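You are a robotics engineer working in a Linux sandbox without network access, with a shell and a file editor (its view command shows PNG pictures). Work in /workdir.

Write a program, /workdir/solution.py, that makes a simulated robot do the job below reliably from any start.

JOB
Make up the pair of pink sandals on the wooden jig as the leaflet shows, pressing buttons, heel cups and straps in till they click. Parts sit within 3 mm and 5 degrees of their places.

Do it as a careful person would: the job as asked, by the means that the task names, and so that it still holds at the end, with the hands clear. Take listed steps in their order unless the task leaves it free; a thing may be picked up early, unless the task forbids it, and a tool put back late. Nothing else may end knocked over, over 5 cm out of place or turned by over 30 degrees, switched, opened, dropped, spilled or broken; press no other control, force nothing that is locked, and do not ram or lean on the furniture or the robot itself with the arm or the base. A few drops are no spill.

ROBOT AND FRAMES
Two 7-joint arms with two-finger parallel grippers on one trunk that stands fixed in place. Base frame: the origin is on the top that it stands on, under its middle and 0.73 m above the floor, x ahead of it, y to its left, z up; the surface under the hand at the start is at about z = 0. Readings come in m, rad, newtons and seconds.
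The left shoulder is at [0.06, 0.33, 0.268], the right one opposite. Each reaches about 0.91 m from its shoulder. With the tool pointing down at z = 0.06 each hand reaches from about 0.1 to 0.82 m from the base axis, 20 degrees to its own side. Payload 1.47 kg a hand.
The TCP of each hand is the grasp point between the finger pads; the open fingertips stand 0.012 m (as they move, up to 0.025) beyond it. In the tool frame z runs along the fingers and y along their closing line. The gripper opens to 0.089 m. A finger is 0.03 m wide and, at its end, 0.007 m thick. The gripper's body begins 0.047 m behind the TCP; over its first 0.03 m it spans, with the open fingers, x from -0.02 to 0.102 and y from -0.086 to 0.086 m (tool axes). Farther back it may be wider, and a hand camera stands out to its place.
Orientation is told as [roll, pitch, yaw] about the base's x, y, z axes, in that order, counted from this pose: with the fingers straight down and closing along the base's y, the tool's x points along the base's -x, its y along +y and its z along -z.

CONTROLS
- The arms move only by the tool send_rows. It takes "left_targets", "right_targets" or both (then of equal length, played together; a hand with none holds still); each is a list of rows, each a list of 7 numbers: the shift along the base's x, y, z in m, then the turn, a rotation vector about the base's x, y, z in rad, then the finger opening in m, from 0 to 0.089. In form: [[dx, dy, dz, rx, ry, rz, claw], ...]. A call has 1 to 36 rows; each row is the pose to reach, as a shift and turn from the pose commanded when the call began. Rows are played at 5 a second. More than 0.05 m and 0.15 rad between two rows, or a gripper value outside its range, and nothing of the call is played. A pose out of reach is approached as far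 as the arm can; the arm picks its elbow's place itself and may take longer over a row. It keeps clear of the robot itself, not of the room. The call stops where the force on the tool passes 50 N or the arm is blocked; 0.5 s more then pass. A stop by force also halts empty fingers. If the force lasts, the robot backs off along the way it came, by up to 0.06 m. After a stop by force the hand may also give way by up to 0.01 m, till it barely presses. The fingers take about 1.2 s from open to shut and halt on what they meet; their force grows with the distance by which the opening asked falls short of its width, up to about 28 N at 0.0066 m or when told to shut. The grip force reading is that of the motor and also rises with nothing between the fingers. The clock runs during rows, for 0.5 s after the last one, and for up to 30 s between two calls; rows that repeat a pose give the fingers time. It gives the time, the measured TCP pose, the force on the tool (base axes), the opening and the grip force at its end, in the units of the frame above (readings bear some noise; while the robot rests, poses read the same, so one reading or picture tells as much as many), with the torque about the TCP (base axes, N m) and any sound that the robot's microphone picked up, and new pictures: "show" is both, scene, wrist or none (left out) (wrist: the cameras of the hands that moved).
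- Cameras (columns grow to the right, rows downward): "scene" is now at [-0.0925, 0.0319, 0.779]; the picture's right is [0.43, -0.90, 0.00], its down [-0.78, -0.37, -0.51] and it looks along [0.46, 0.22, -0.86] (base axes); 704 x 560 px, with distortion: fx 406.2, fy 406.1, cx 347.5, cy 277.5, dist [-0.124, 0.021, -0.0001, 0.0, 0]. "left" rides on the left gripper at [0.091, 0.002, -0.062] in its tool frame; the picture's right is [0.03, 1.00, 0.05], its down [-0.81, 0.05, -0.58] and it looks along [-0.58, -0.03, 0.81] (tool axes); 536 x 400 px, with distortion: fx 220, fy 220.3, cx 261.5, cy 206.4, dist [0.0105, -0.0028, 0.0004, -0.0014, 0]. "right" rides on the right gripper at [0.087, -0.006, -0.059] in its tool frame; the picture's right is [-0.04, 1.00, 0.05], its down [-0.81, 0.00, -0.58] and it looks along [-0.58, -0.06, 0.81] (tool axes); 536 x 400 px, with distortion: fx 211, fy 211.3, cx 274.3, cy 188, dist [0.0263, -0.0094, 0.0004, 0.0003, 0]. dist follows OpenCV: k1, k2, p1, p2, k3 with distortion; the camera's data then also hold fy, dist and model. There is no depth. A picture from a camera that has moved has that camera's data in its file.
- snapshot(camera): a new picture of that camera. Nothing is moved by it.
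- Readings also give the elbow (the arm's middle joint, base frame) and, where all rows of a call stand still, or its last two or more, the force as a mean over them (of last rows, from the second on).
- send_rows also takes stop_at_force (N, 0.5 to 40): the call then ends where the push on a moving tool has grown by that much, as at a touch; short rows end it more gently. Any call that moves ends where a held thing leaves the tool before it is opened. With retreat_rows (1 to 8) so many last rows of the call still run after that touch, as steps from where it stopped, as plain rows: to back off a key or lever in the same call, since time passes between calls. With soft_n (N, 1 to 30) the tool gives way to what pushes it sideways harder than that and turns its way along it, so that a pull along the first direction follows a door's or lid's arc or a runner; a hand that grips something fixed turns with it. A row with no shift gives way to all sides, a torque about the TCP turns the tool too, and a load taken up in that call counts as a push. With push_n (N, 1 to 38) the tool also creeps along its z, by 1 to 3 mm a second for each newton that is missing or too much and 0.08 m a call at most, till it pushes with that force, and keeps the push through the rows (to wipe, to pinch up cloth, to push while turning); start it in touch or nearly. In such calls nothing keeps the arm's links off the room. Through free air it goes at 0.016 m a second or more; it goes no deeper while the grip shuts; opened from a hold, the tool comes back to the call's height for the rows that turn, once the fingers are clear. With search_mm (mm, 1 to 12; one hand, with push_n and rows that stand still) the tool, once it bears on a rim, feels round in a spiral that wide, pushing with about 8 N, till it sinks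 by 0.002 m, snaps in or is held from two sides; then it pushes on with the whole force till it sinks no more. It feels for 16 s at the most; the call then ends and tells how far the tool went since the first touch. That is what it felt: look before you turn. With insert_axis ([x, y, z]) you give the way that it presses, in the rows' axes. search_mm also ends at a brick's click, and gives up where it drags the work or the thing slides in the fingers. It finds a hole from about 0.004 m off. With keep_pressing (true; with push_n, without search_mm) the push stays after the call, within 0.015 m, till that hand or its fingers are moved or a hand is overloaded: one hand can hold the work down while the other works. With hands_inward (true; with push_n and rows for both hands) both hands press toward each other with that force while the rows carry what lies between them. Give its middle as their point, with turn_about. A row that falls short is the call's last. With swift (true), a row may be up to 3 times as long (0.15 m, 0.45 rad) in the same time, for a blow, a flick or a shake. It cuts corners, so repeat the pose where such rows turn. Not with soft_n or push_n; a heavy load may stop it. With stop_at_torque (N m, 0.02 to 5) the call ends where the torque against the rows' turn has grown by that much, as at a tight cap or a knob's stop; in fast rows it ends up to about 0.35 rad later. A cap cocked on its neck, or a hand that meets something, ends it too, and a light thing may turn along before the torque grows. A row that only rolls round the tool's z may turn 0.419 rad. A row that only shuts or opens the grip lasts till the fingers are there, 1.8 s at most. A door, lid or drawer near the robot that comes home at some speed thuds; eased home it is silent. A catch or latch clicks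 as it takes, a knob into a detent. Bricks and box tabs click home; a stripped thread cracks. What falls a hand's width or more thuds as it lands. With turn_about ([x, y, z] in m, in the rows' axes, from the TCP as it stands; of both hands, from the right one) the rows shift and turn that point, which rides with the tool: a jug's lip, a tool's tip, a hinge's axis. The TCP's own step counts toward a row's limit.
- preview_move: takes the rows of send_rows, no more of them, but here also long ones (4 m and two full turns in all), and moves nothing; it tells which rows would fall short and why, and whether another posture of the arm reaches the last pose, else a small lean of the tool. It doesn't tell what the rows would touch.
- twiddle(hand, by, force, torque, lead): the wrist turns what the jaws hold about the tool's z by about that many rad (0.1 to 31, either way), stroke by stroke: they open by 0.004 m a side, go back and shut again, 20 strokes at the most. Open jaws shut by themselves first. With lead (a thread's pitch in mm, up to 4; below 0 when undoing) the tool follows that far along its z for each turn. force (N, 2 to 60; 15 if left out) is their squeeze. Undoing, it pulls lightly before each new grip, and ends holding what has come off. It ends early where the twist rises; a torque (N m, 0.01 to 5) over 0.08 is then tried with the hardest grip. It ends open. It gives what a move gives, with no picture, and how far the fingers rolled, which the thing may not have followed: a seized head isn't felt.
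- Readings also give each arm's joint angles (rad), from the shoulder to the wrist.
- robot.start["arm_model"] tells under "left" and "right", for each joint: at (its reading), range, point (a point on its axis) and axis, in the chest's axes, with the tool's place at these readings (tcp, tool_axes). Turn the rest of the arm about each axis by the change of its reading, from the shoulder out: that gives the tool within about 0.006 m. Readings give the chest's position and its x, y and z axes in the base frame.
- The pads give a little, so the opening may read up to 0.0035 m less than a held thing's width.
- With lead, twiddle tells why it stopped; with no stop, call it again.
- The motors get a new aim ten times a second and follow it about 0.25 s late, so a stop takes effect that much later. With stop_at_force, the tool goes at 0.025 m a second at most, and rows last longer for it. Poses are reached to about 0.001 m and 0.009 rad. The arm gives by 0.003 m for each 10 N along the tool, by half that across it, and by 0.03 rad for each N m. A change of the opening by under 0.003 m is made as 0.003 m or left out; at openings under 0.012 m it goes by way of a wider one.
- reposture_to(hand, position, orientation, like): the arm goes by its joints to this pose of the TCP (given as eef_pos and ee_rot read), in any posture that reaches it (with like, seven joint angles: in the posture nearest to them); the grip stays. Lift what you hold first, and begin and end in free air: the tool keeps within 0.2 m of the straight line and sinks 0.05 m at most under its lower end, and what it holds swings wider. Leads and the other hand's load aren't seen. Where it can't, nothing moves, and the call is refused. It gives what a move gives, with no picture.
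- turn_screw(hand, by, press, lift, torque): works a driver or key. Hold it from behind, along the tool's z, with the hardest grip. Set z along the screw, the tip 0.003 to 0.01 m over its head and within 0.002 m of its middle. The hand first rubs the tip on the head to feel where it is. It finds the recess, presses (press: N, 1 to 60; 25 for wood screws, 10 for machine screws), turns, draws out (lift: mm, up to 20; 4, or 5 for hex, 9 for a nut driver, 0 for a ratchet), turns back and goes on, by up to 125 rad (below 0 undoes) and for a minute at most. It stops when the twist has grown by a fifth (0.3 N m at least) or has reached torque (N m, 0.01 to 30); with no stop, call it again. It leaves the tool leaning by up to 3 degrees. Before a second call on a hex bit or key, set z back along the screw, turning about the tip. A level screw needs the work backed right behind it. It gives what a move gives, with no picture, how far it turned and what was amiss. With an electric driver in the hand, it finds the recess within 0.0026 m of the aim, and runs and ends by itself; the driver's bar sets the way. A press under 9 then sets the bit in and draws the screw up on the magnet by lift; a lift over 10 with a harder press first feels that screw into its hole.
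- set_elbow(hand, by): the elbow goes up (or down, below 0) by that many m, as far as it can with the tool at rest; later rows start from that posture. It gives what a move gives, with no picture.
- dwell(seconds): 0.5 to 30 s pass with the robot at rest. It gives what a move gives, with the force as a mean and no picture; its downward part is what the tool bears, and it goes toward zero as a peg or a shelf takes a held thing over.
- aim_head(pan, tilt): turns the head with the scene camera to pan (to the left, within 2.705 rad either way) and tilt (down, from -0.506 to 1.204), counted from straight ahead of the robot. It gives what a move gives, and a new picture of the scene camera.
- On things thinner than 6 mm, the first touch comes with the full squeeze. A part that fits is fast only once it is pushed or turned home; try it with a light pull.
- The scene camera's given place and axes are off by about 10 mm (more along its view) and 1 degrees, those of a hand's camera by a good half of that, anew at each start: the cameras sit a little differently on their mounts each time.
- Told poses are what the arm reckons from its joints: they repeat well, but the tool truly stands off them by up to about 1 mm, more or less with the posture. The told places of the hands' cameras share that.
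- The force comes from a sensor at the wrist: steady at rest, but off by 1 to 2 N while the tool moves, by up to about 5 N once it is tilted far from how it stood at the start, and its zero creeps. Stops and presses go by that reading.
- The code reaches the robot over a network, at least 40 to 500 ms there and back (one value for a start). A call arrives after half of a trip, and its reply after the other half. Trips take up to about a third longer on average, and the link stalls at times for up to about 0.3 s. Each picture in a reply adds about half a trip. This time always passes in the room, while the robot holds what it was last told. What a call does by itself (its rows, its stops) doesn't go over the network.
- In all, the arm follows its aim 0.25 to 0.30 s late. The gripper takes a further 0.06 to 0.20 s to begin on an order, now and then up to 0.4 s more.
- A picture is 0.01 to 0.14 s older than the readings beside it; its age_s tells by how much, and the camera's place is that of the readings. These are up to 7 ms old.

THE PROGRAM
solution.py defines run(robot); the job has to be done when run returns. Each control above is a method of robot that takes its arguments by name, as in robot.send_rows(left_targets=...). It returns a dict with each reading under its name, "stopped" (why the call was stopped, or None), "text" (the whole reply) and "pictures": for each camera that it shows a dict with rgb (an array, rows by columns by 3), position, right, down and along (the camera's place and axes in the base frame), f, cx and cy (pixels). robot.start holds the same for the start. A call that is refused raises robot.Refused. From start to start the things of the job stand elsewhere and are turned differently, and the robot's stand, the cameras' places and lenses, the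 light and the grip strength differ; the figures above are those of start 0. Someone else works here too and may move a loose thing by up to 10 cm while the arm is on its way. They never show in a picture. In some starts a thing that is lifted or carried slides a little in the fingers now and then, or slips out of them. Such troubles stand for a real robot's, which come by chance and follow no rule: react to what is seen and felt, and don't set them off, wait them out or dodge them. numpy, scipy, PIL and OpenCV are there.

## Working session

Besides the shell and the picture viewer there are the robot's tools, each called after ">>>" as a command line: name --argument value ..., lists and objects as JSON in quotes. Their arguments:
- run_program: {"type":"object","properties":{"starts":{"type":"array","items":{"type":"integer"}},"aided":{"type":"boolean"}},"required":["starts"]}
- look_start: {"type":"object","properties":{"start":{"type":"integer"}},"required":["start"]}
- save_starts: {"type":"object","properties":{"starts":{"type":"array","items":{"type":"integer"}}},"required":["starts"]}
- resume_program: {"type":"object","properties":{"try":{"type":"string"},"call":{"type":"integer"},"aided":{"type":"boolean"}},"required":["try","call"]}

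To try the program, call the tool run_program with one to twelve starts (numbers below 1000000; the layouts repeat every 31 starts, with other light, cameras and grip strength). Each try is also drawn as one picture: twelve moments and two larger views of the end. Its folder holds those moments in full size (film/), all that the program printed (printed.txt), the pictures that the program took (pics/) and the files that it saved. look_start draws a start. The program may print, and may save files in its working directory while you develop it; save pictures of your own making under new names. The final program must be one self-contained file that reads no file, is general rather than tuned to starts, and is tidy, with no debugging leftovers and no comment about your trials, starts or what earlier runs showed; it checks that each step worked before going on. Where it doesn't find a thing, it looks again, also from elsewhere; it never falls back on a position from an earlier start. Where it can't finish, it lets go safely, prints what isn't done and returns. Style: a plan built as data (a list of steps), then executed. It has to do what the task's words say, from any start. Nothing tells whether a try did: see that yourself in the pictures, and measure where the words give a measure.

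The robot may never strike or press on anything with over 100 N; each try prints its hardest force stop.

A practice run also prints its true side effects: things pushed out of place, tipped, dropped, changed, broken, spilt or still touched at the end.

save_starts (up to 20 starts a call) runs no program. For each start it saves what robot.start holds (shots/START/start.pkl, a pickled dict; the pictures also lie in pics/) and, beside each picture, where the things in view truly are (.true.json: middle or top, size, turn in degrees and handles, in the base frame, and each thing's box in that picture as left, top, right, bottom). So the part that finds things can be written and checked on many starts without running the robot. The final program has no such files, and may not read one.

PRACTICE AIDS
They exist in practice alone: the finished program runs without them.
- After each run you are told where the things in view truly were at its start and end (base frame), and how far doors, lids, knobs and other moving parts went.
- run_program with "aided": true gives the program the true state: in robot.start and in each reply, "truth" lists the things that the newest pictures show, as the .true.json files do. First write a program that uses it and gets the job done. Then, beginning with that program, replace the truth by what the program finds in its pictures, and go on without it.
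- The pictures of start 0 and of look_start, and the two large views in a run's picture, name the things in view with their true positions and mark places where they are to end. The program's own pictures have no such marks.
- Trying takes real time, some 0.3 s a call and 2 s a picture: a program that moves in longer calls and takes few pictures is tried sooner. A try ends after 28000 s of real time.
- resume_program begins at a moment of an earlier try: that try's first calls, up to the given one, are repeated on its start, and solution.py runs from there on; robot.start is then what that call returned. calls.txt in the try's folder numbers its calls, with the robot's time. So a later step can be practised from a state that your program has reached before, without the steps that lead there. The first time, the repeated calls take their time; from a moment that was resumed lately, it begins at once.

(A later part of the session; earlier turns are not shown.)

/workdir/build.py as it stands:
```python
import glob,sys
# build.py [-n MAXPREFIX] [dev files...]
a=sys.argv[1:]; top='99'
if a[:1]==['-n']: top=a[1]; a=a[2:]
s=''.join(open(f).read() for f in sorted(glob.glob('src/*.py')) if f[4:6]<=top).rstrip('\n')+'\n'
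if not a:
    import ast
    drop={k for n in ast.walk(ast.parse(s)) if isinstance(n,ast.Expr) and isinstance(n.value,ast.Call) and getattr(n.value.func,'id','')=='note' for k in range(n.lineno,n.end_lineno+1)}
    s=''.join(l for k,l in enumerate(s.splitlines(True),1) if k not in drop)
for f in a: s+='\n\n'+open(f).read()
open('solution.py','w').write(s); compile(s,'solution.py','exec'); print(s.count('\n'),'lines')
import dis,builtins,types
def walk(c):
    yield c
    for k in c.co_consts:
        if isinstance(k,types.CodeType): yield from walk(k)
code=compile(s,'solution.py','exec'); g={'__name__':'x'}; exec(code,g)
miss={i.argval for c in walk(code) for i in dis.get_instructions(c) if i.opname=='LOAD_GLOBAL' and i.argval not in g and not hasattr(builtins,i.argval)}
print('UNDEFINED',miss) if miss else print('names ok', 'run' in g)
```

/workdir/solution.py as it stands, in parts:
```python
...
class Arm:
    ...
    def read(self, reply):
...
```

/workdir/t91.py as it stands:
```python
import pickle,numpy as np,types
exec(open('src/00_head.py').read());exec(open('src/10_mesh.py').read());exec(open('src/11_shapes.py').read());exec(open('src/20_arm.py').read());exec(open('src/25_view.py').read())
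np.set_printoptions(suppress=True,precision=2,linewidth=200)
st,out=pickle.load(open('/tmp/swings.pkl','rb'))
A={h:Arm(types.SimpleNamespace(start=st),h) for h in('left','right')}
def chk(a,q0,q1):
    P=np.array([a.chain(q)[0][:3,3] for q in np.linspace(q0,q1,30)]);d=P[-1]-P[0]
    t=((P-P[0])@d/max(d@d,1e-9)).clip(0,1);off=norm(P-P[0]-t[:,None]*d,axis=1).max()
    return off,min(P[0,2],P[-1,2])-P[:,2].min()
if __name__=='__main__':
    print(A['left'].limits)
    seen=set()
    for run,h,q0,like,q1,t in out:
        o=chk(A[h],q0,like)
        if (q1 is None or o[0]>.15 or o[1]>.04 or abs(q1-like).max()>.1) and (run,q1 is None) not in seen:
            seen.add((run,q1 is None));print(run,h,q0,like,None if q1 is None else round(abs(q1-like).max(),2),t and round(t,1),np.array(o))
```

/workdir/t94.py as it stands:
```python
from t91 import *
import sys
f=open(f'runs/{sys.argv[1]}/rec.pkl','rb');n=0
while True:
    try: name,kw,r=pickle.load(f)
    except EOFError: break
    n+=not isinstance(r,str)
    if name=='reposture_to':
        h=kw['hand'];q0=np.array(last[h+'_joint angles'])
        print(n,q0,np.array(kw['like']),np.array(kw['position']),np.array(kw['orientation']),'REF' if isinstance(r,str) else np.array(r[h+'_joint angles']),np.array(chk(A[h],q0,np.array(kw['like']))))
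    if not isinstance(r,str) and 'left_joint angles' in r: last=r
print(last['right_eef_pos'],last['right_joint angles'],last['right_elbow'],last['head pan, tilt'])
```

```bash
cd /workdir && OMP_NUM_THREADS=1 python t94.py 077_start212 | cut -c1-5,48-200; python lg.py 077_start212; python build.py; awk 'length>120' solution.py
```

```text
21 [-[-0.48 -0.4   0.    2.11  0.    1.43  2.8 ] [0.38 0.5  0.34] [-0.    0.    0.15] REF [0.16 0.16]
22 [-[-2.93  0.2   2.36  1.6   0.    1.7   2.83] [0.4  0.57 0.43] [-0.14 -0.03  0.26] [-2.9   0.21  2.33  1.6  -0.01  1.7   2.84] [0.01 0.  ]
23 [-[-2.44  0.12  1.88  1.6   0.    1.7   2.83] [0.42 0.57 0.39] [-0.15  0.08  0.23] [-2.37  0.16  1.84  1.6  -0.04  1.7   2.86] [0. 0.]
24 [-[-1.95  0.04  1.41  1.6   0.    1.7   2.82] [0.43 0.56 0.37] [-0.09  0.14  0.21] [-1.84  0.01  1.29  1.6   0.02  1.7   2.8 ] [0. 0.]
25 [-[-1.46 -0.04  0.94  1.6   0.    1.7   2.82] [0.44 0.54 0.38] [-0.01  0.14  0.2 ] [-1.39 -0.04  0.87  1.6  -0.01  1.7   2.82] [0. 0.]
26 [-[-0.97 -0.12  0.47  1.6   0.    1.7   2.81] [0.43 0.53 0.42] [0.03 0.07 0.18] [-0.95 -0.12  0.45  1.6  -0.    1.7   2.81] [0. 0.]
27 [-[-0.48 -0.2   0.    1.6   0.    1.7   2.8 ] [0.42 0.52 0.46] [ 0.01 -0.04  0.15] [-0.47 -0.2  -0.01  1.6  -0.    1.7   2.81] [0. 0.]
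28 [-[-0.48 -0.4   0.    2.11  0.    1.43  2.8 ] [0.38 0.5  0.34] [-0.    0.    0.15] [-0.48 -0.4  -0.    2.12 -0.    1.43  2.81] [0. 0.]
[0.41 2.176, -0.014, 1.37, 2.281] [-0.0081, -0.335, 0.5578] [0.813, 0.942]
118 REFUSED reposture_to it found no way there; nothing moved <place outsole of left>
141 Both sandals are made up.
141 real 61.71965265274048 cpu 1.867698988
2083 lines
names ok True
```

```bash
cd /workdir && cp solution.py final_078.py && rm -rf src_078 && cp -r src src_078; python -c "import ast;ast.parse(open('solution.py').read())"; grep -n "note(\|truth\|open(" solution.py
```

```text
(no output)
```

>>> run_program --starts '[230,231,232,233,234,235,236,237,238,239,240,241]'

```text
start 230: the program ran to its end; ended at 1368 s after 944 calls; force stops 0; side effects: none; picture: runs/078_start230/film.png
truly, at the start (base frame, m): left black outsole middle [0.332, -0.119, 0.011], turned 18.0 degrees; left cork midsole middle [0.296, 0.349, 0.0], turned 1.0 degrees; left cream footbed middle [0.332, 0.441, -0.002], turned -19.0 degrees; right black outsole middle [0.312, 0.263, 0.011], turned -12.0 degrees; right cork midsole middle [0.195, -0.218, 0.0], turned -11.0 degrees; right cream footbed middle [0.225, -0.338, -0.002], turned 4.0 degrees; teal cushion button middle [0.07, -0.047, -0.002], turned -48.0 degrees; teal cushion button middle [0.236, 0.215, -0.002], turned -66.0 degrees; pink heel cup middle [0.472, 0.263, 0.017], turned -4.0 degrees; pink buckle strap middle [0.593, 0.328, 0.002], turned 37.0 degrees; pink flower strap middle [0.616, 0.432, 0.003], turned 100.0 degrees; teal cushion button middle [0.151, -0.007, -0.002], turned 58.0 degrees; teal cushion button middle [0.183, 0.041, -0.002], turned -4.0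 degrees; pink heel cup middle [0.544, -0.191, 0.013], turned -12.0 degrees; pink buckle strap middle [0.446, -0.21, 0.022], turned -4.0 degrees; pink flower strap middle [0.517, -0.317, 0.003], turned 173.0 degrees
truly, at the end (base frame, m): left black outsole middle [0.384, 0.126, 0.024], turned -4.0 degrees; left cork midsole middle [0.383, 0.126, 0.021], turned -3.0 degrees; left cream footbed middle [0.383, 0.126, 0.032], turned -3.0 degrees; right black outsole middle [0.376, 0.015, 0.024], turned -4.0 degrees; right cork midsole middle [0.375, 0.015, 0.021], turned -4.0 degrees; right cream footbed middle [0.376, 0.015, 0.032], turned -4.0 degrees; teal cushion button middle [0.321, 0.018, 0.041], turned 38.0 degrees; teal cushion button middle [0.329, 0.129, 0.041], turned 90.0 degrees; pink heel cup middle [0.329, 0.129, 0.049], turned -3.0 degrees; pink buckle strap middle [0.377, 0.129, 0.053], turned -4.0 degrees; pink flower strap middle [0.423, 0.123, 0.048], turned 177.0 degrees; teal cushion button middle [0.393, 0.013, 0.041], turned 114.0 degrees; teal cushion button middle [0.4, 0.125, 0.041], turned 69.0 degrees; pink heel cup middle [0.322, 0.018, 0.049], turned -4.0 degrees; pink buckle strap middle [0.369, 0.012, 0.053], turned 175.0 degrees; pink flower strap middle [0.415, 0.012, 0.048], turned -4.0 degrees
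Setback: the outsole wasn't where it was expected
Both sandals are made up.

start 231: the program ran to its end; ended at 1612 s after 1306 calls; force stops 1, the hardest at 50 N; side effects: none; picture: runs/078_start231/film.png
truly, at the start (base frame, m): left black outsole middle [0.196, 0.169, 0.011], turned 12.0 degrees; left cork midsole middle [0.279, 0.322, 0.0], turned -1.0 degrees; left cream footbed middle [0.208, 0.464, -0.002], turned -83.0 degrees; right black outsole middle [0.343, -0.171, 0.011], turned 8.0 degrees; right cork midsole middle [0.14, -0.192, 0.0], turned 23.0 degrees; right cream footbed middle [0.358, -0.357, -0.002], turned 14.0 degrees; teal cushion button middle [0.316, -0.256, -0.002], turned 81.0 degrees; teal cushion button middle [0.207, -0.015, -0.002], turned -95.0 degrees; pink heel cup middle [0.53, 0.365, 0.013], turned 164.0 degrees; pink buckle strap middle [0.413, 0.329, 0.022], turned 8.0 degrees; pink flower strap middle [0.3, 0.42, 0.003], turned -158.0 degrees; teal cushion button middle [0.14, -0.096, -0.002], turned 76.0 degrees; teal cushion button middle [0.252, -0.081, -0.002], turned 117.0 degrees; pink heel cup middle [0.473, -0.14, 0.017], turned 8.0 degrees; pink buckle strap middle [0.64, -0.263, 0.002], turned 25.0 degrees; pink flower strap middle [0.403, -0.255, 0.003], turned -123.0 degrees
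truly, at the end (base frame, m): left black outsole middle [0.372, 0.107, 0.029], turned 22.0 degrees; left cork midsole middle [0.372, 0.107, 0.027], turned 22.0 degrees; left cream footbed middle [0.346, -0.16, -0.002], turned 152.0 degrees; right black outsole middle [0.374, -0.011, 0.024], turned 8.0 degrees; right cork midsole middle [0.374, -0.011, 0.021], turned 8.0 degrees; right cream footbed middle [0.358, -0.357, -0.002], turned 14.0 degrees; teal cushion button middle [0.316, -0.256, -0.002], turned 81.0 degrees; teal cushion button middle [0.207, -0.015, -0.002], turned -95.0 degrees; pink heel cup middle [0.53, 0.365, 0.013], turned 164.0 degrees; pink buckle strap middle [0.413, 0.329, 0.022], turned 8.0 degrees; pink flower strap middle [0.3, 0.42, 0.003], turned -158.0 degrees; teal cushion button middle [0.14, -0.096, -0.002], turned 76.0 degrees; teal cushion button middle [0.252, -0.081, -0.002], turned 117.0 degrees; pink heel cup middle [0.473, -0.14, 0.017], turned 8.0 degrees; pink buckle strap middle [0.64, -0.263, 0.002], turned 25.0 degrees; pink flower strap middle [0.403, -0.255, 0.003], turned -123.0 degrees
Setback: the footbed doesn't sit on its seat
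Setback: the footbed didn't go onto its seat
Setback: the footbed didn't go onto its seat
Setback: the footbed didn't go onto its seat
Setback: the footbed had to be pushed into the open
Setback: stopped in row 3 (right hand): the held thing left the tool; the commanded pose is now the measured one
Setback: the footbed didn't go onto its seat
Setback: the footbed didn't go onto its seat
Setback: the footbed had to be pushed into the open
Setback: the footbed had to be pushed into the open
Setback: the footbed didn't go onto its seat
Setback: the footbed wasn't where it was expected
Setback: the footbed has slid too deep between the fingers
Setback: the footbed has slid too deep between the fingers
Not done: place the footbed of the left sandal; place the footbed of the right sandal; place the button of the left sandal; press the button of the left sandal; place the button of the left sandal; press the button of the left sandal; place the button of the right sandal; press the button of the right sandal; place the button of the right sandal; press the button of the right sandal; place the heel cup of the left sandal; press the heel cup of the left sandal; place the heel cup of the right sandal; press the heel cup of the right sandal; place the buckle strap of the left sandal; press the buckle strap of the left sandal; place the buckle strap of the right sandal; press the buckle strap of the right sandal; place the flower strap of the left sandal; press the flower strap of the left sandal; place the flower strap of the right sandal; press the flower strap of the right sandal

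start 232: the program ran to its end; ended at 1604 s after 995 calls; force stops 0; side effects: none; picture: runs/078_start232/film.png
truly, at the start (base frame, m): left black outsole middle [0.372, 0.558, 0.017], turned -6.0 degrees; left cork midsole middle [0.4, 0.769, 0.005], turned -5.0 degrees; left cream footbed middle [0.237, -0.007, 0.003], turned -13.0 degrees; right black outsole middle [0.289, 0.228, 0.017], turned -12.0 degrees; right cork midsole middle [0.368, 0.678, 0.005], turned 167.0 degrees; right cream footbed middle [0.329, 0.121, 0.003], turned 0.0 degrees; teal cushion button middle [0.154, 0.5, 0.003], turned -151.0 degrees; teal cushion button middle [0.179, 0.352, 0.003], turned -172.0 degrees; pink heel cup middle [0.531, 0.547, 0.024], turned -8.0 degrees; pink buckle strap middle [0.723, 0.626, 0.008], turned -29.0 degrees; pink flower strap middle [0.56, 0.726, 0.024], turned -8.0 degrees; teal cushion button middle [0.282, 0.512, 0.003], turned -80.0 degrees; teal cushion button middle [0.185, 0.159, 0.003], turned -179.0 degrees; pink heel cup middle [0.584, 0.079, 0.02], turned 54.0 degrees; pink buckle strap middle [0.445, -0.093, 0.008], turned 149.0 degrees; pink flower strap middle [0.596, -0.045, 0.008], turned 76.0 degrees
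truly, at the end (base frame, m): left black outsole middle [0.434, 0.434, 0.032], turned -6.0 degrees; left cork midsole middle [0.435, 0.434, 0.029], turned -6.0 degrees; left cream footbed middle [0.434, 0.433, 0.04], turned -6.0 degrees; right black outsole middle [0.418, 0.31, 0.032], turned -7.0 degrees; right cork midsole middle [0.418, 0.31, 0.029], turned -7.0 degrees; right cream footbed middle [0.418, 0.31, 0.04], turned -8.0 degrees; teal cushion button middle [0.453, 0.432, 0.05], turned 42.0 degrees; pink heel cup middle [0.374, 0.441, 0.059], turned -6.0 degrees; pink buckle strap middle [0.427, 0.438, 0.065], turned 173.0 degrees; pink flower strap middle [0.478, 0.428, 0.059], turned 174.0 degrees; teal cushion button middle [0.374, 0.441, 0.05], turned 177.0 degrees; teal cushion button middle [0.357, 0.317, 0.05], turned 170.0 degrees; pink heel cup middle [0.358, 0.317, 0.059], turned -8.0 degrees; pink buckle strap middle [0.41, 0.307, 0.065], turned 173.0 degrees; pink flower strap middle [0.461, 0.304, 0.059], turned -8.0 degrees; finisher leaflet middle [0.555, -0.438, 0.131], turned -98.0 degrees
Setback: stopped in row 7 (left hand): the held thing left the tool; the commanded pose is now the measured one
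Setback: the button didn't click
Setback: stopped in row 14 (left hand): the held thing left the tool; the commanded pose is now the measured one
Setback: stopped in row 27 (left hand): the held thing left the tool; the commanded pose is now the measured one
Setback: stopped in row 1 (left hand): the held thing left the tool; the commanded pose is now the measured one
Both sandals are made up.

start 233: the program ran to its end; ended at 1217 s after 977 calls; force stops 0; side effects: none; picture: runs/078_start233/film.png
truly, at the start (base frame, m): left black outsole middle [0.41, 0.46, 0.015], turned 8.0 degrees; left cork midsole middle [0.417, 0.564, 0.004], turned 5.0 degrees; left cream footbed middle [0.304, 0.711, 0.002], turned -177.0 degrees; right black outsole middle [0.359, 0.128, 0.015], turned -4.0 degrees; right cork midsole middle [0.275, -0.12, 0.004], turned -19.0 degrees; right cream footbed middle [0.281, 0.0, 0.002], turned -20.0 degrees; teal cushion button middle [0.149, 0.241, 0.003], turned -42.0 degrees; teal cushion button middle [0.265, 0.474, 0.003], turned -13.0 degrees; pink heel cup middle [0.545, 0.48, 0.022], turned -8.0 degrees; pink buckle strap middle [0.642, 0.544, 0.007], turned -60.0 degrees; pink flower strap middle [0.661, 0.663, 0.008], turned 155.0 degrees; teal cushion button middle [0.203, 0.377, 0.003], turned 53.0 degrees; teal cushion button middle [0.293, 0.28, 0.003], turned -11.0 degrees; pink heel cup middle [0.487, 0.089, 0.022], turned -8.0 degrees; pink buckle strap middle [0.481, 0.012, 0.027], turned -8.0 degrees; pink flower strap middle [0.526, -0.171, 0.008], turned 68.0 degrees
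truly, at the end (base frame, m): left black outsole middle [0.444, 0.352, 0.028], turned -7.0 degrees; left cork midsole middle [0.444, 0.352, 0.026], turned -7.0 degrees; left cream footbed middle [0.444, 0.352, 0.036], turned -7.0 degrees; right black outsole middle [0.43, 0.241, 0.028], turned -9.0 degrees; right cork midsole middle [0.43, 0.24, 0.026], turned -9.0 degrees; right cream footbed middle [0.43, 0.24, 0.036], turned -9.0 degrees; teal cushion button middle [0.375, 0.249, 0.045], turned 116.0 degrees; pink heel cup middle [0.39, 0.359, 0.053], turned -7.0 degrees; pink buckle strap middle [0.438, 0.356, 0.058], turned 173.0 degrees; pink flower strap middle [0.483, 0.347, 0.053], turned -7.0 degrees; teal cushion button middle [0.461, 0.351, 0.045], turned 19.0 degrees; teal cushion button middle [0.446, 0.238, 0.045], turned 76.0 degrees; pink heel cup middle [0.376, 0.249, 0.053], turned -10.0 degrees; pink buckle strap middle [0.423, 0.239, 0.058], turned -10.0 degrees; pink flower strap middle [0.469, 0.234, 0.053], turned 170.0 degrees; finisher leaflet middle [0.554, -0.514, 0.138], turned -98.0 degrees
Setback: the outsole wasn't where it was expected
Setback: the button wasn't where it was expected
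Setback: the button wasn't where it was expected
Setback: stopped in row 7 (left hand): the held thing left the tool; the commanded pose is now the measured one
Both sandals are made up.

start 234: the program ran to its end; ended at 1193 s after 911 calls; force stops 0; side effects: none; picture: runs/078_start234/film.png
truly, at the start (base frame, m): left black outsole middle [0.448, 0.567, 0.017], turned -8.0 degrees; left cork midsole middle [0.507, 0.767, 0.006], turned 168.0 degrees; left cream footbed middle [0.391, 0.67, 0.004], turned 4.0 degrees; right black outsole middle [0.384, 0.213, 0.017], turned -15.0 degrees; right cork midsole middle [0.37, 0.115, 0.006], turned -18.0 degrees; right cream footbed middle [0.255, 0.011, 0.004], turned -5.0 degrees; teal cushion button middle [0.245, 0.344, 0.004], turned -2.0 degrees; teal cushion button middle [0.268, 0.566, 0.004], turned 29.0 degrees; pink heel cup middle [0.603, 0.561, 0.024], turned -11.0 degrees; pink buckle strap middle [0.752, 0.612, 0.008], turned -27.0 degrees; pink flower strap middle [0.771, 0.707, 0.009], turned -82.0 degrees; teal cushion button middle [0.32, 0.408, 0.004], turned -120.0 degrees; teal cushion button middle [0.237, 0.439, 0.004], turned 74.0 degrees; pink heel cup middle [0.659, -0.004, 0.02], turned -1.0 degrees; pink buckle strap middle [0.677, 0.087, 0.008], turned 152.0 degrees; pink flower strap middle [0.143, 0.198, 0.009], turned -124.0 degrees
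truly, at the end (base frame, m): left black outsole middle [0.498, 0.446, 0.031], turned -10.0 degrees; left cork midsole middle [0.498, 0.446, 0.028], turned -10.0 degrees; left cream footbed middle [0.498, 0.446, 0.039], turned -10.0 degrees; right black outsole middle [0.475, 0.33, 0.031], turned -11.0 degrees; right cork midsole middle [0.474, 0.33, 0.028], turned -11.0 degrees; right cream footbed middle [0.475, 0.33, 0.039], turned -11.0 degrees; teal cushion button middle [0.441, 0.456, 0.049], turned -92.0 degrees; pink heel cup middle [0.441, 0.457, 0.057], turned -10.0 degrees; pink buckle strap middle [0.491, 0.45, 0.062], turned 169.0 degrees; pink flower strap middle [0.538, 0.438, 0.057], turned -11.0 degrees; teal cushion button middle [0.492, 0.326, 0.049], turned -45.0 degrees; teal cushion button middle [0.516, 0.443, 0.049], turned 10.0 degrees; pink heel cup middle [0.419, 0.341, 0.057], turned -11.0 degrees; pink buckle strap middle [0.468, 0.329, 0.062], turned -11.0 degrees; pink flower strap middle [0.516, 0.322, 0.057], turned -11.0 degrees; finisher leaflet middle [0.561, -0.428, 0.126], turned -101.0 degrees
Setback: the buckle strap had to be pushed into the open
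Setback: the flower strap had to be pushed into the open
Both sandals are made up.

start 235: the program ran to its end; ended at 1390 s after 976 calls; force stops 0; side effects: none; picture: runs/078_start235/film.png
truly, at the start (base frame, m): left black outsole middle [0.248, -0.066, 0.011], turned -173.0 degrees; left cork midsole middle [0.227, 0.412, -0.002], turned 8.0 degrees; left cream footbed middle [0.219, 0.515, -0.004], turned 4.0 degrees; right black outsole middle [0.226, 0.289, 0.011], turned 3.0 degrees; right cork midsole middle [0.313, -0.285, -0.002], turned -14.0 degrees; right cream footbed middle [0.192, -0.202, -0.004], turned -164.0 degrees; teal cushion button middle [0.123, 0.197, -0.003], turned 9.0 degrees; teal cushion button middle [0.027, 0.211, -0.003], turned -43.0 degrees; pink heel cup middle [0.475, 0.458, 0.013], turned 124.0 degrees; pink buckle strap middle [0.572, 0.519, 0.002], turned 110.0 degrees; pink flower strap middle [0.391, 0.514, 0.018], turned 7.0 degrees; teal cushion button middle [0.172, 0.003, -0.003], turned 171.0 degrees; teal cushion button middle [0.161, 0.152, -0.003], turned 130.0 degrees; pink heel cup middle [0.628, -0.196, 0.013], turned 68.0 degrees; pink buckle strap middle [0.379, -0.064, 0.002], turned -179.0 degrees; pink flower strap middle [0.623, -0.113, 0.002], turned 174.0 degrees
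truly, at the end (base frame, m): left black outsole middle [0.345, 0.198, 0.025], turned 7.0 degrees; left cork midsole middle [0.345, 0.198, 0.023], turned 7.0 degrees; left cream footbed middle [0.344, 0.197, 0.034], turned 7.0 degrees; right black outsole middle [0.359, 0.074, 0.025], turned 7.0 degrees; right cork midsole middle [0.359, 0.075, 0.023], turned 7.0 degrees; right cream footbed middle [0.359, 0.074, 0.034], turned 7.0 degrees; teal cushion button middle [0.363, 0.201, 0.044], turned 50.0 degrees; teal cushion button middle [0.284, 0.191, 0.044], turned 74.0 degrees; pink heel cup middle [0.284, 0.191, 0.053], turned 7.0 degrees; pink buckle strap middle [0.336, 0.2, 0.059], turned 7.0 degrees; pink flower strap middle [0.388, 0.203, 0.053], turned 7.0 degrees; teal cushion button middle [0.299, 0.066, 0.044], turned -129.0 degrees; teal cushion button middle [0.378, 0.076, 0.044], turned -152.0 degrees; pink heel cup middle [0.299, 0.066, 0.053], turned 7.0 degrees; pink buckle strap middle [0.352, 0.07, 0.059], turned 7.0 degrees; pink flower strap middle [0.403, 0.08, 0.053], turned 8.0 degrees
Both sandals are made up.

start 236: the program ran to its end; ended at 1154 s after 824 calls; force stops 0; side effects: none; picture: runs/078_start236/film.png
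truly, at the start (base frame, m): left black outsole middle [0.294, 0.205, 0.011], turned -19.0 degrees; left cork midsole middle [0.336, 0.297, 0.0], turned -11.0 degrees; left cream footbed middle [0.352, 0.403, -0.002], turned 13.0 degrees; right black outsole middle [0.291, -0.136, 0.011], turned 10.0 degrees; right cork midsole middle [0.307, -0.261, 0.0], turned 1.0 degrees; right cream footbed middle [0.333, -0.347, -0.002], turned 2.0 degrees; teal cushion button middle [0.259, 0.114, -0.002], turned -83.0 degrees; teal cushion button middle [0.294, -0.045, -0.002], turned 148.0 degrees; pink heel cup middle [0.502, 0.224, 0.018], turned -3.0 degrees; pink buckle strap middle [0.638, 0.29, 0.003], turned 178.0 degrees; pink flower strap middle [0.629, 0.404, 0.003], turned -168.0 degrees; teal cushion button middle [0.198, -0.024, -0.002], turned -65.0 degrees; teal cushion button middle [0.158, 0.225, -0.002], turned 132.0 degrees; pink heel cup middle [0.554, -0.279, 0.013], turned -95.0 degrees; pink buckle strap middle [0.352, -0.424, 0.003], turned 163.0 degrees; pink flower strap middle [0.574, -0.36, 0.003], turned 52.0 degrees
truly, at the end (base frame, m): left black outsole middle [0.413, 0.088, 0.024], turned -3.0 degrees; left cork midsole middle [0.414, 0.087, 0.022], turned -3.0 degrees; left cream footbed middle [0.413, 0.087, 0.032], turned -2.0 degrees; right cork midsole middle [0.405, -0.025, 0.022], turned -3.0 degrees; right cream footbed middle [0.405, -0.025, 0.032], turned -3.0 degrees; teal cushion button middle [0.351, -0.023, 0.041], turned -178.0 degrees; pink heel cup middle [0.359, 0.09, 0.049], turned -2.0 degrees; pink buckle strap middle [0.407, 0.09, 0.054], turned -2.0 degrees; pink flower strap middle [0.453, 0.085, 0.049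], turned -2.0 degrees; teal cushion button middle [0.359, 0.091, 0.041], turned 97.0 degrees; pink heel cup middle [0.351, -0.023, 0.049], turned -3.0 degrees; pink buckle strap middle [0.399, -0.028, 0.054], turned -3.0 degrees; pink flower strap middle [0.445, -0.027, 0.049], turned -3.0 degrees; blue hand screw middle [0.384, 0.599, 0.032], turned -93.0 degrees; yellow sanding drum middle [0.329, -0.581, 0.007], turned -115.0 degrees; wooden pressing block middle [0.205, 0.648, 0.029], turned -114.0 degrees
Both sandals are made up.

start 237: the program ran to its end; ended at 1364 s after 984 calls; force stops 0; side effects: none; picture: runs/078_start237/film.png
truly, at the start (base frame, m): left black outsole middle [0.284, 0.165, 0.009], turned -4.0 degrees; left cork midsole middle [0.224, 0.264, -0.002], turned 5.0 degrees; left cream footbed middle [0.4, -0.393, -0.004], turned 107.0 degrees; right black outsole middle [0.275, -0.165, 0.009], turned 16.0 degrees; right cork midsole middle [0.248, 0.381, -0.002], turned -172.0 degrees; right cream footbed middle [0.213, -0.297, -0.004], turned 173.0 degrees; teal cushion button middle [0.136, -0.093, -0.004], turned 139.0 degrees; teal cushion button middle [0.184, 0.042, -0.004], turned -32.0 degrees; pink heel cup middle [0.115, 0.053, 0.011], turned -139.0 degrees; pink buckle strap middle [0.448, 0.276, 0.021], turned 2.0 degrees; pink flower strap middle [0.563, 0.308, 0.001], turned 108.0 degrees; teal cushion button middle [0.234, -0.068, -0.004], turned -97.0 degrees; teal cushion button middle [0.245, -0.11, -0.004], turned 175.0 degrees; pink heel cup middle [0.459, -0.195, 0.016], turned 2.0 degrees; pink buckle strap middle [0.568, -0.379, 0.0], turned 25.0 degrees; pink flower strap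 middle [0.302, -0.399, 0.001], turned -47.0 degrees
truly, at the end (base frame, m): left black outsole middle [0.369, 0.056, 0.022], turned 3.0 degrees; left cork midsole middle [0.369, 0.055, 0.02], turned 3.0 degrees; left cream footbed middle [0.369, 0.056, 0.03], turned 3.0 degrees; right black outsole middle [0.373, -0.059, 0.022], turned 2.0 degrees; right cork midsole middle [0.373, -0.059, 0.02], turned 2.0 degrees; right cream footbed middle [0.373, -0.058, 0.03], turned 2.0 degrees; teal cushion button middle [0.39, -0.059, 0.04], turned 55.0 degrees; teal cushion button middle [0.313, 0.053, 0.04], turned 47.0 degrees; pink heel cup middle [0.314, 0.053, 0.047], turned 3.0 degrees; pink buckle strap middle [0.362, 0.058, 0.053], turned 3.0 degrees; pink flower strap middle [0.409, 0.058, 0.047], turned 4.0 degrees; teal cushion button middle [0.387, 0.057, 0.04], turned -22.0 degrees; teal cushion button middle [0.317, -0.061, 0.04], turned 138.0 degrees; pink heel cup middle [0.317, -0.06, 0.047], turned 1.0 degrees; pink buckle strap middle [0.366, -0.062, 0.053], turned 2.0 degrees; pink flower strap middle [0.413, -0.057, 0.047], turned -178.0 degrees
Setback: the buckle strap has left the fingers
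Setback: stopped in row 20 (left hand): the held thing left the tool; the commanded pose is now the measured one
Setback: stopped in row 23 (left hand): the held thing left the tool; the commanded pose is now the measured one
Both sandals are made up.

start 238: the program ran to its end; ended at 1220 s after 827 calls; force stops 0; side effects: none; picture: runs/078_start238/film.png
truly, at the start (base frame, m): left black outsole middle [0.234, -0.043, 0.008], turned 168.0 degrees; left cork midsole middle [0.323, 0.445, -0.003], turned -14.0 degrees; left cream footbed middle [0.244, -0.213, -0.005], turned -2.0 degrees; right black outsole middle [0.222, 0.333, 0.008], turned -153.0 degrees; right cork midsole middle [0.307, -0.129, -0.003], turned 11.0 degrees; right cream footbed middle [0.333, 0.53, -0.005], turned 161.0 degrees; teal cushion button middle [0.132, 0.17, -0.005], turned 141.0 degrees; teal cushion button middle [0.129, 0.428, -0.005], turned -138.0 degrees; pink heel cup middle [0.48, 0.337, 0.015], turned -2.0 degrees; pink buckle strap middle [0.589, 0.331, 0.0], turned -162.0 degrees; pink flower strap middle [0.661, 0.434, 0.0], turned -97.0 degrees; teal cushion button middle [0.377, -0.017, -0.005], turned -115.0 degrees; teal cushion button middle [0.153, 0.099, -0.005], turned 85.0 degrees; pink heel cup middle [0.463, -0.059, 0.015], turned -2.0 degrees; pink buckle strap middle [0.518, -0.244, 0.0], turned 15.0 degrees; pink flower strap middle [0.461, -0.221, 0.014], turned -2.0 degrees
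truly, at the end (base frame, m): left black outsole middle [0.393, 0.199, 0.021], turned -2.0 degrees; left cork midsole middle [0.393, 0.199, 0.019], turned -2.0 degrees; left cream footbed middle [0.393, 0.199, 0.029], turned -2.0 degrees; right black outsole middle [0.388, 0.086, 0.021], turned -4.0 degrees; right cork midsole middle [0.388, 0.086, 0.019], turned -4.0 degrees; right cream footbed middle [0.388, 0.086, 0.029], turned -4.0 degrees; teal cushion button middle [0.41, 0.199, 0.038], turned 60.0 degrees; teal cushion button middle [0.339, 0.201, 0.038], turned -162.0 degrees; pink heel cup middle [0.339, 0.201, 0.046], turned -1.0 degrees; pink buckle strap middle [0.386, 0.202, 0.051], turned 178.0 degrees; pink flower strap middle [0.432, 0.198, 0.046], turned 178.0 degrees; teal cushion button middle [0.334, 0.089, 0.038], turned 132.0 degrees; teal cushion button middle [0.405, 0.085, 0.038], turned 30.0 degrees; pink heel cup middle [0.334, 0.089, 0.046], turned -4.0 degrees; pink buckle strap middle [0.381, 0.084, 0.051], turned -5.0 degrees; pink flower strap middle [0.427, 0.083, 0.046], turned 176.0 degrees
Both sandals are made up.

start 239: the program ran to its end; ended at 998 s after 819 calls; force stops 0; side effects: none; picture: runs/078_start239/film.png
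truly, at the start (base frame, m): left black outsole middle [0.222, 0.221, 0.01], turned -15.0 degrees; left cork midsole middle [0.251, -0.352, -0.002], turned 22.0 degrees; left cream footbed middle [0.306, 0.435, -0.004], turned 4.0 degrees; right black outsole middle [0.247, -0.104, 0.01], turned -180.0 degrees; right cork midsole middle [0.217, 0.326, -0.002], turned -171.0 degrees; right cream footbed middle [0.217, -0.251, -0.004], turned 16.0 degrees; teal cushion button middle [0.128, 0.093, -0.004], turned 19.0 degrees; teal cushion button middle [0.24, 0.126, -0.004], turned 174.0 degrees; pink heel cup middle [0.529, 0.45, 0.012], turned -139.0 degrees; pink buckle strap middle [0.439, 0.333, 0.022], turned 3.0 degrees; pink flower strap middle [0.566, 0.341, 0.002], turned 39.0 degrees; teal cushion button middle [0.344, -0.253, -0.004], turned -159.0 degrees; teal cushion button middle [0.245, -0.008, -0.004], turned -84.0 degrees; pink heel cup middle [0.577, -0.243, 0.012], turned -61.0 degrees; pink buckle strap middle [0.439, -0.085, 0.018], turned -63.0 degrees; pink flower strap middle [0.47, -0.394, 0.002], turned -88.0 degrees
truly, at the end (base frame, m): left black outsole middle [0.366, 0.113, 0.024], turned 4.0 degrees; left cork midsole middle [0.366, 0.113, 0.021], turned 4.0 degrees; left cream footbed middle [0.366, 0.113, 0.032], turned 4.0 degrees; right black outsole middle [0.373, -0.006, 0.024], turned 3.0 degrees; right cork midsole middle [0.373, -0.006, 0.021], turned 3.0 degrees; right cream footbed middle [0.373, -0.006, 0.032], turned 4.0 degrees; teal cushion button middle [0.384, 0.115, 0.042], turned 9.0 degrees; teal cushion button middle [0.307, 0.11, 0.042], turned 161.0 degrees; pink heel cup middle [0.307, 0.11, 0.051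], turned 4.0 degrees; pink buckle strap middle [0.358, 0.116, 0.056], turned -176.0 degrees; pink flower strap middle [0.408, 0.116, 0.05], turned 4.0 degrees; teal cushion button middle [0.314, -0.01, 0.042], turned -161.0 degrees; teal cushion button middle [0.391, -0.005, 0.042], turned -39.0 degrees; pink heel cup middle [0.315, -0.01, 0.051], turned 4.0 degrees; pink buckle strap middle [0.366, -0.009, 0.056], turned 4.0 degrees; pink flower strap middle [0.415, -0.002, 0.05], turned 4.0 degrees
Setback: stopped in row 15 (left hand): the held thing left the tool; the commanded pose is now the measured one
Setback: the footbed wasn't where it was expected
Both sandals are made up.

start 240: the program ran to its end; ended at 1507 s after 1028 calls; force stops 0; side effects: none; picture: runs/078_start240/film.png
truly, at the start (base frame, m): left black outsole middle [0.128, 0.078, 0.01], turned -65.0 degrees; left cork midsole middle [0.292, 0.283, -0.002], turned 7.0 degrees; left cream footbed middle [0.208, 0.371, -0.004], turned 10.0 degrees; right black outsole middle [0.332, -0.187, 0.01], turned 19.0 degrees; right cork midsole middle [0.337, -0.288, -0.002], turned 28.0 degrees; right cream footbed middle [0.293, -0.412, -0.004], turned 28.0 degrees; teal cushion button middle [0.292, 0.181, -0.004], turned 175.0 degrees; teal cushion button middle [0.205, -0.043, -0.004], turned 115.0 degrees; pink heel cup middle [0.457, 0.199, 0.017], turned 6.0 degrees; pink buckle strap middle [0.549, 0.383, 0.001], turned 1.0 degrees; pink flower strap middle [0.582, 0.308, 0.002], turned 147.0 degrees; teal cushion button middle [0.244, -0.044, -0.004], turned 145.0 degrees; teal cushion button middle [0.224, 0.069, -0.004], turned -134.0 degrees;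 pink heel cup middle [0.64, -0.356, 0.013], turned -152.0 degrees; pink buckle strap middle [0.616, -0.226, 0.001], turned -21.0 degrees; pink flower strap middle [0.518, -0.356, 0.017], turned 6.0 degrees
truly, at the end (base frame, m): left black outsole middle [0.391, 0.059, 0.024], turned 6.0 degrees; left cork midsole middle [0.391, 0.059, 0.021], turned 6.0 degrees; left cream footbed middle [0.391, 0.059, 0.033], turned 6.0 degrees; right black outsole middle [0.402, -0.06, 0.024], turned 6.0 degrees; right cork midsole middle [0.402, -0.06, 0.021], turned 6.0 degrees; right cream footbed middle [0.401, -0.06, 0.033], turned 5.0 degrees; teal cushion button middle [0.333, 0.054, 0.042], turned -105.0 degrees; teal cushion button middle [0.42, -0.058, 0.042], turned -26.0 degrees; pink heel cup middle [0.333, 0.054, 0.051], turned 6.0 degrees; pink buckle strap middle [0.384, 0.061, 0.056], turned 6.0 degrees; pink flower strap middle [0.433, 0.063, 0.05], turned 6.0 degrees; teal cushion button middle [0.343, -0.066, 0.042], turned -169.0 degrees; teal cushion button middle [0.409, 0.062, 0.042], turned -157.0 degrees; pink heel cup middle [0.343, -0.066, 0.051], turned 5.0 degrees; pink buckle strap middle [0.395, -0.064, 0.056], turned 5.0 degrees; pink flower strap middle [0.443, -0.056, 0.05], turned 5.0 degrees
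Setback: the fingers didn't close on the midsole
Setback: stopped in row 3 (left hand): the held thing left the tool; the commanded pose is now the measured one
Setback: stopped in row 3 (left hand): the held thing left the tool; the commanded pose is now the measured one
Both sandals are made up.

start 241: the program ran to its end; ended at 1198 s after 900 calls; force stops 0; side effects: none; picture: runs/078_start241/film.png
truly, at the start (base frame, m): left black outsole middle [0.263, 0.208, 0.013], turned 0.0 degrees; left cork midsole middle [0.242, 0.339, 0.001], turned 6.0 degrees; left cream footbed middle [0.223, 0.425, -0.001], turned 11.0 degrees; right black outsole middle [0.21, -0.147, 0.013], turned -165.0 degrees; right cork midsole middle [0.337, -0.218, 0.001], turned 3.0 degrees; right cream footbed middle [0.277, -0.343, -0.001], turned -8.0 degrees; teal cushion button middle [0.09, 0.209, -0.001], turned -120.0 degrees; teal cushion button middle [0.11, 0.074, -0.001], turned -10.0 degrees; pink heel cup middle [0.419, 0.252, 0.02], turned 6.0 degrees; pink buckle strap middle [0.488, 0.489, 0.004], turned -176.0 degrees; pink flower strap middle [0.552, 0.355, 0.005], turned -22.0 degrees; teal cushion button middle [0.112, -0.004, -0.001], turned 53.0 degrees; teal cushion button middle [0.167, -0.003, -0.001], turned -141.0 degrees; pink heel cup middle [0.554, -0.262, 0.016], turned -79.0 degrees; pink buckle strap middle [0.656, -0.293, 0.004], turned -180.0 degrees; pink flower strap middle [0.369, -0.097, 0.005], turned -31.0 degrees
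truly, at the end (base frame, m): left black outsole middle [0.354, 0.113, 0.027], turned 5.0 degrees; left cork midsole middle [0.354, 0.113, 0.025], turned 5.0 degrees; left cream footbed middle [0.354, 0.113, 0.036], turned 5.0 degrees; right black outsole middle [0.366, -0.006, 0.027], turned 6.0 degrees; right cork midsole middle [0.366, -0.007, 0.025], turned 6.0 degrees; right cream footbed middle [0.366, -0.006, 0.036], turned 7.0 degrees; teal cushion button middle [0.295, 0.109, 0.046], turned 3.0 degrees; teal cushion button middle [0.372, 0.116, 0.046], turned 9.0 degrees; pink heel cup middle [0.295, 0.108, 0.054], turned 5.0 degrees; pink buckle strap middle [0.346, 0.116, 0.059], turned 5.0 degrees; pink flower strap middle [0.396, 0.117, 0.054], turned 5.0 degrees; teal cushion button middle [0.307, -0.013, 0.046], turned 45.0 degrees; pink heel cup middle [0.308, -0.014, 0.054], turned 7.0 degrees; pink buckle strap middle [0.359, -0.01, 0.059], turned 7.0 degrees; pink flower strap middle [0.408, -0.001, 0.054], turned 7.0 degrees; blue hand screw middle [0.24, 0.609, 0.034], turned -84.0 degrees
Setback: the button wasn't where it was expected
Both sandals are made up.
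```

```bash
cd /workdir; cat pm.py pc.py; ls runs/078_start231 runs/078_start231/pics | head -20; grep -n "stopped\|force" runs/078_start231/calls.txt | head -20; cat runs/078_start231/printed.txt | head -5 | cut -c1-200
```

```text
# pm.py RUN cols scale from to [step] : mosaic of the program's pictures
import sys,glob,os,cv2,numpy as np
run,cols,sc,a,b=sys.argv[1],int(sys.argv[2]),float(sys.argv[3]),int(sys.argv[4]),int(sys.argv[5]);st=int(sys.argv[6]) if len(sys.argv)>6 else 1
fs=sorted((int(os.path.basename(f).split('_')[0]),f) for f in glob.glob(f'runs/{run}/pics/*.png'));ims=[]
for n,f in [x for x in fs if a<=x[0]<=b][::st]:
    im=cv2.resize(cv2.imread(f),(int(536*sc),int(400*sc)),interpolation=cv2.INTER_AREA);im=(255*(im/255)**.75).astype('u1');cv2.putText(im,os.path.basename(f)[:-4],(4,16),0,.55,(0,255,255),2);ims.append(im)
ims+=[ims[0]*0]*(-len(ims)%cols);cv2.imwrite('v/a.png',np.vstack([np.hstack(ims[i:i+cols]) for i in range(0,len(ims),cols)]));print(len(ims))
# pc.py RUN from to : calls.txt between two picture numbers
import sys,glob,os,json
run=sys.argv[1];L=[l.split() for l in open(f'runs/{run}/calls.txt')]
fs=sorted((int(os.path.basename(f).split('_')[0]),f) for f in glob.glob(f'runs/{run}/pics/*.json'));fs=[x for x in fs if x[0]]
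k=0;on=False
for l in L:
    if l[3]=='snapshot':
        n,f=fs[k];k+=1;on=int(sys.argv[2])<=n<=int(sys.argv[3])
        if on: d=json.load(open(f));print('\n',l[0],l[1],'PIC',os.path.basename(f)[:-5],d['position'],d['along'],end=' | ')
    elif on: print(l[0],l[1],l[3][:4],end='; ')
runs/078_start231:
calls.txt
film
film.png
pics
printed.txt
solution.py

runs/078_start231/pics:
000_left.json
000_left.png
000_right.json
000_right.png
000_scene.json
000_scene.png
008_right.json
008_right.png
013_right.json
013_right.png
017_right.json
Setback: the footbed doesn't sit on its seat
Setback: the footbed didn't go onto its seat
Setback: the footbed didn't go onto its seat
Setback: the footbed didn't go onto its seat
Setback: the footbed had to be pushed into the open
```

View /workdir/runs/078_start231/film.png

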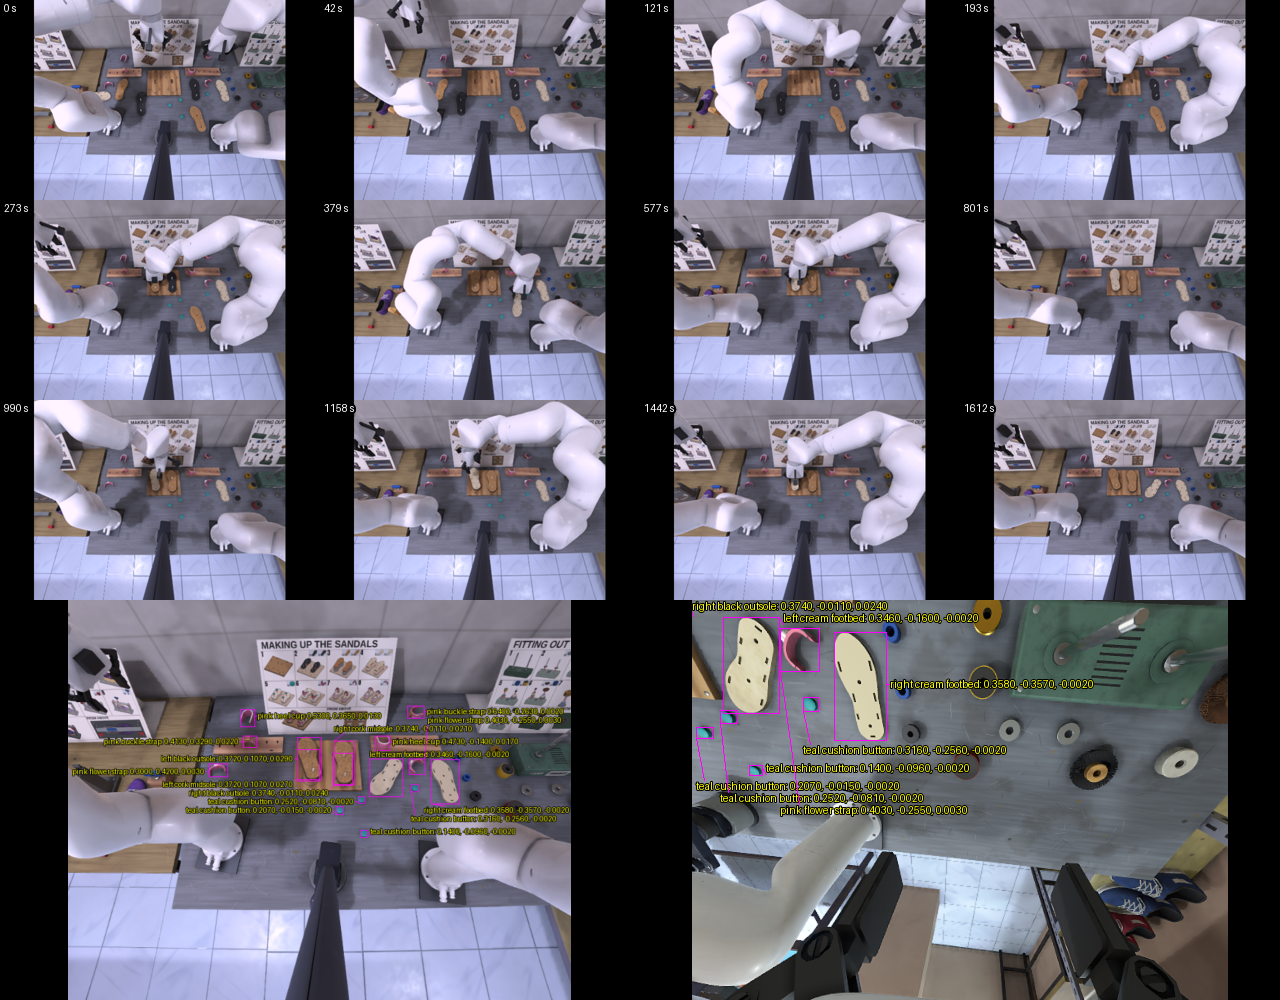

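```bash
cd /workdir && python pc.py 078_start231 215 300 | cut -c1-230; python pm.py 078_start231 4 0.72 228 290
```

```text
 191 277.2 PIC 217_right [0.421, 0.1208, 0.1533] [-0.5056, -0.0273, -0.8623] | 192 279.1 prev; 193 283.8 send; 194 284.0 prev; 195 290.1 send; 196 292.1 send; 
 197 292.2 PIC 224_left [0.251, -0.1446, 0.1343] [-0.5036, -0.2652, -0.8222] | 198 293.2 send; 199 293.4 prev; 200 294.9 send; 201 296.6 send; 202 298.6 send; 203 299.5 send; 204 300.8 send; 205 301.9 send; 
 206 302.1 PIC 233_left [0.251, -0.1447, 0.109] [-0.5099, -0.2605, -0.8198] | 207 302.4 prev; 208 304.7 send; 
 209 304.9 PIC 236_left [0.4674, -0.1573, 0.1084] [-0.5712, -0.0427, -0.8197] | 210 306.1 send; 211 308.4 send; 212 309.3 send; 213 310.6 send; 214 312.5 send; 
 215 312.6 PIC 243_left [0.4672, -0.1574, 0.1242] [-0.5727, -0.0484, -0.8184] | 216 313.0 prev; 217 318.4 send; 218 319.9 send; 
 219 320.0 PIC 247_left [0.2376, -0.1579, 0.1363] [0.5753, 0.0173, -0.8178] | 220 321.4 send; 221 321.6 prev; 222 323.1 send; 223 324.6 send; 224 326.6 send; 225 327.5 send; 226 328.8 send; 227 329.9 send; 
 228 330.1 PIC 257_left [0.237, -0.1575, 0.1123] [0.5741, 0.0201, -0.8185] | 229 331.7 set_; 230 331.9 prev; 231 333.4 send; 
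 232 333.5 PIC 261_left [0.276, -0.1032, 0.157] [0.5685, 0.0928, -0.8174] | 233 333.9 prev; 234 336.0 send; 
 235 336.1 PIC 264_left [0.2543, 0.0553, 0.1575] [0.5623, 0.0962, -0.8214] | 236 338.6 send; 
 237 338.8 PIC 266_left [0.2658, -0.0244, 0.1272] [0.5661, 0.0956, -0.8189] | 238 339.9 send; 239 340.8 send; 240 341.7 send; 241 342.6 send; 242 346.3 send; 
 243 346.4 PIC 273_left [0.2655, -0.0246, 0.0971] [0.5667, 0.0965, -0.8182] | 244 347.5 send; 245 348.8 send; 246 350.7 send; 
 247 350.8 PIC 277_left [0.2654, -0.0245, 0.1476] [0.5665, 0.097, -0.8183] | 248 352.9 prev; 249 357.1 send; 250 358.4 send; 
 251 358.6 PIC 281_left [0.2125, 0.4465, 0.1608] [-0.0912, 0.3263, -0.9408] | 252 360.0 send; 253 360.1 prev; 254 361.6 send; 255 363.1 send; 256 364.4 send; 257 365.3 send; 258 366.6 send; 259 367.7 send; 
 260 367.9 PIC 291_left [0.213, 0.4467, 0.1357] [-0.0904, 0.3275, -0.9405] | 261 368.3 prev; 262 375.6 send; 
 263 375.8 PIC 294_left [0.2201, -0.1919, 0.1392] [0.2928, 0.0588, -0.9544] | 264 377.1 send; 265 379.1 send; 266 380.1 send; 267 381.4 send; 268 383.3 send; 
12
```

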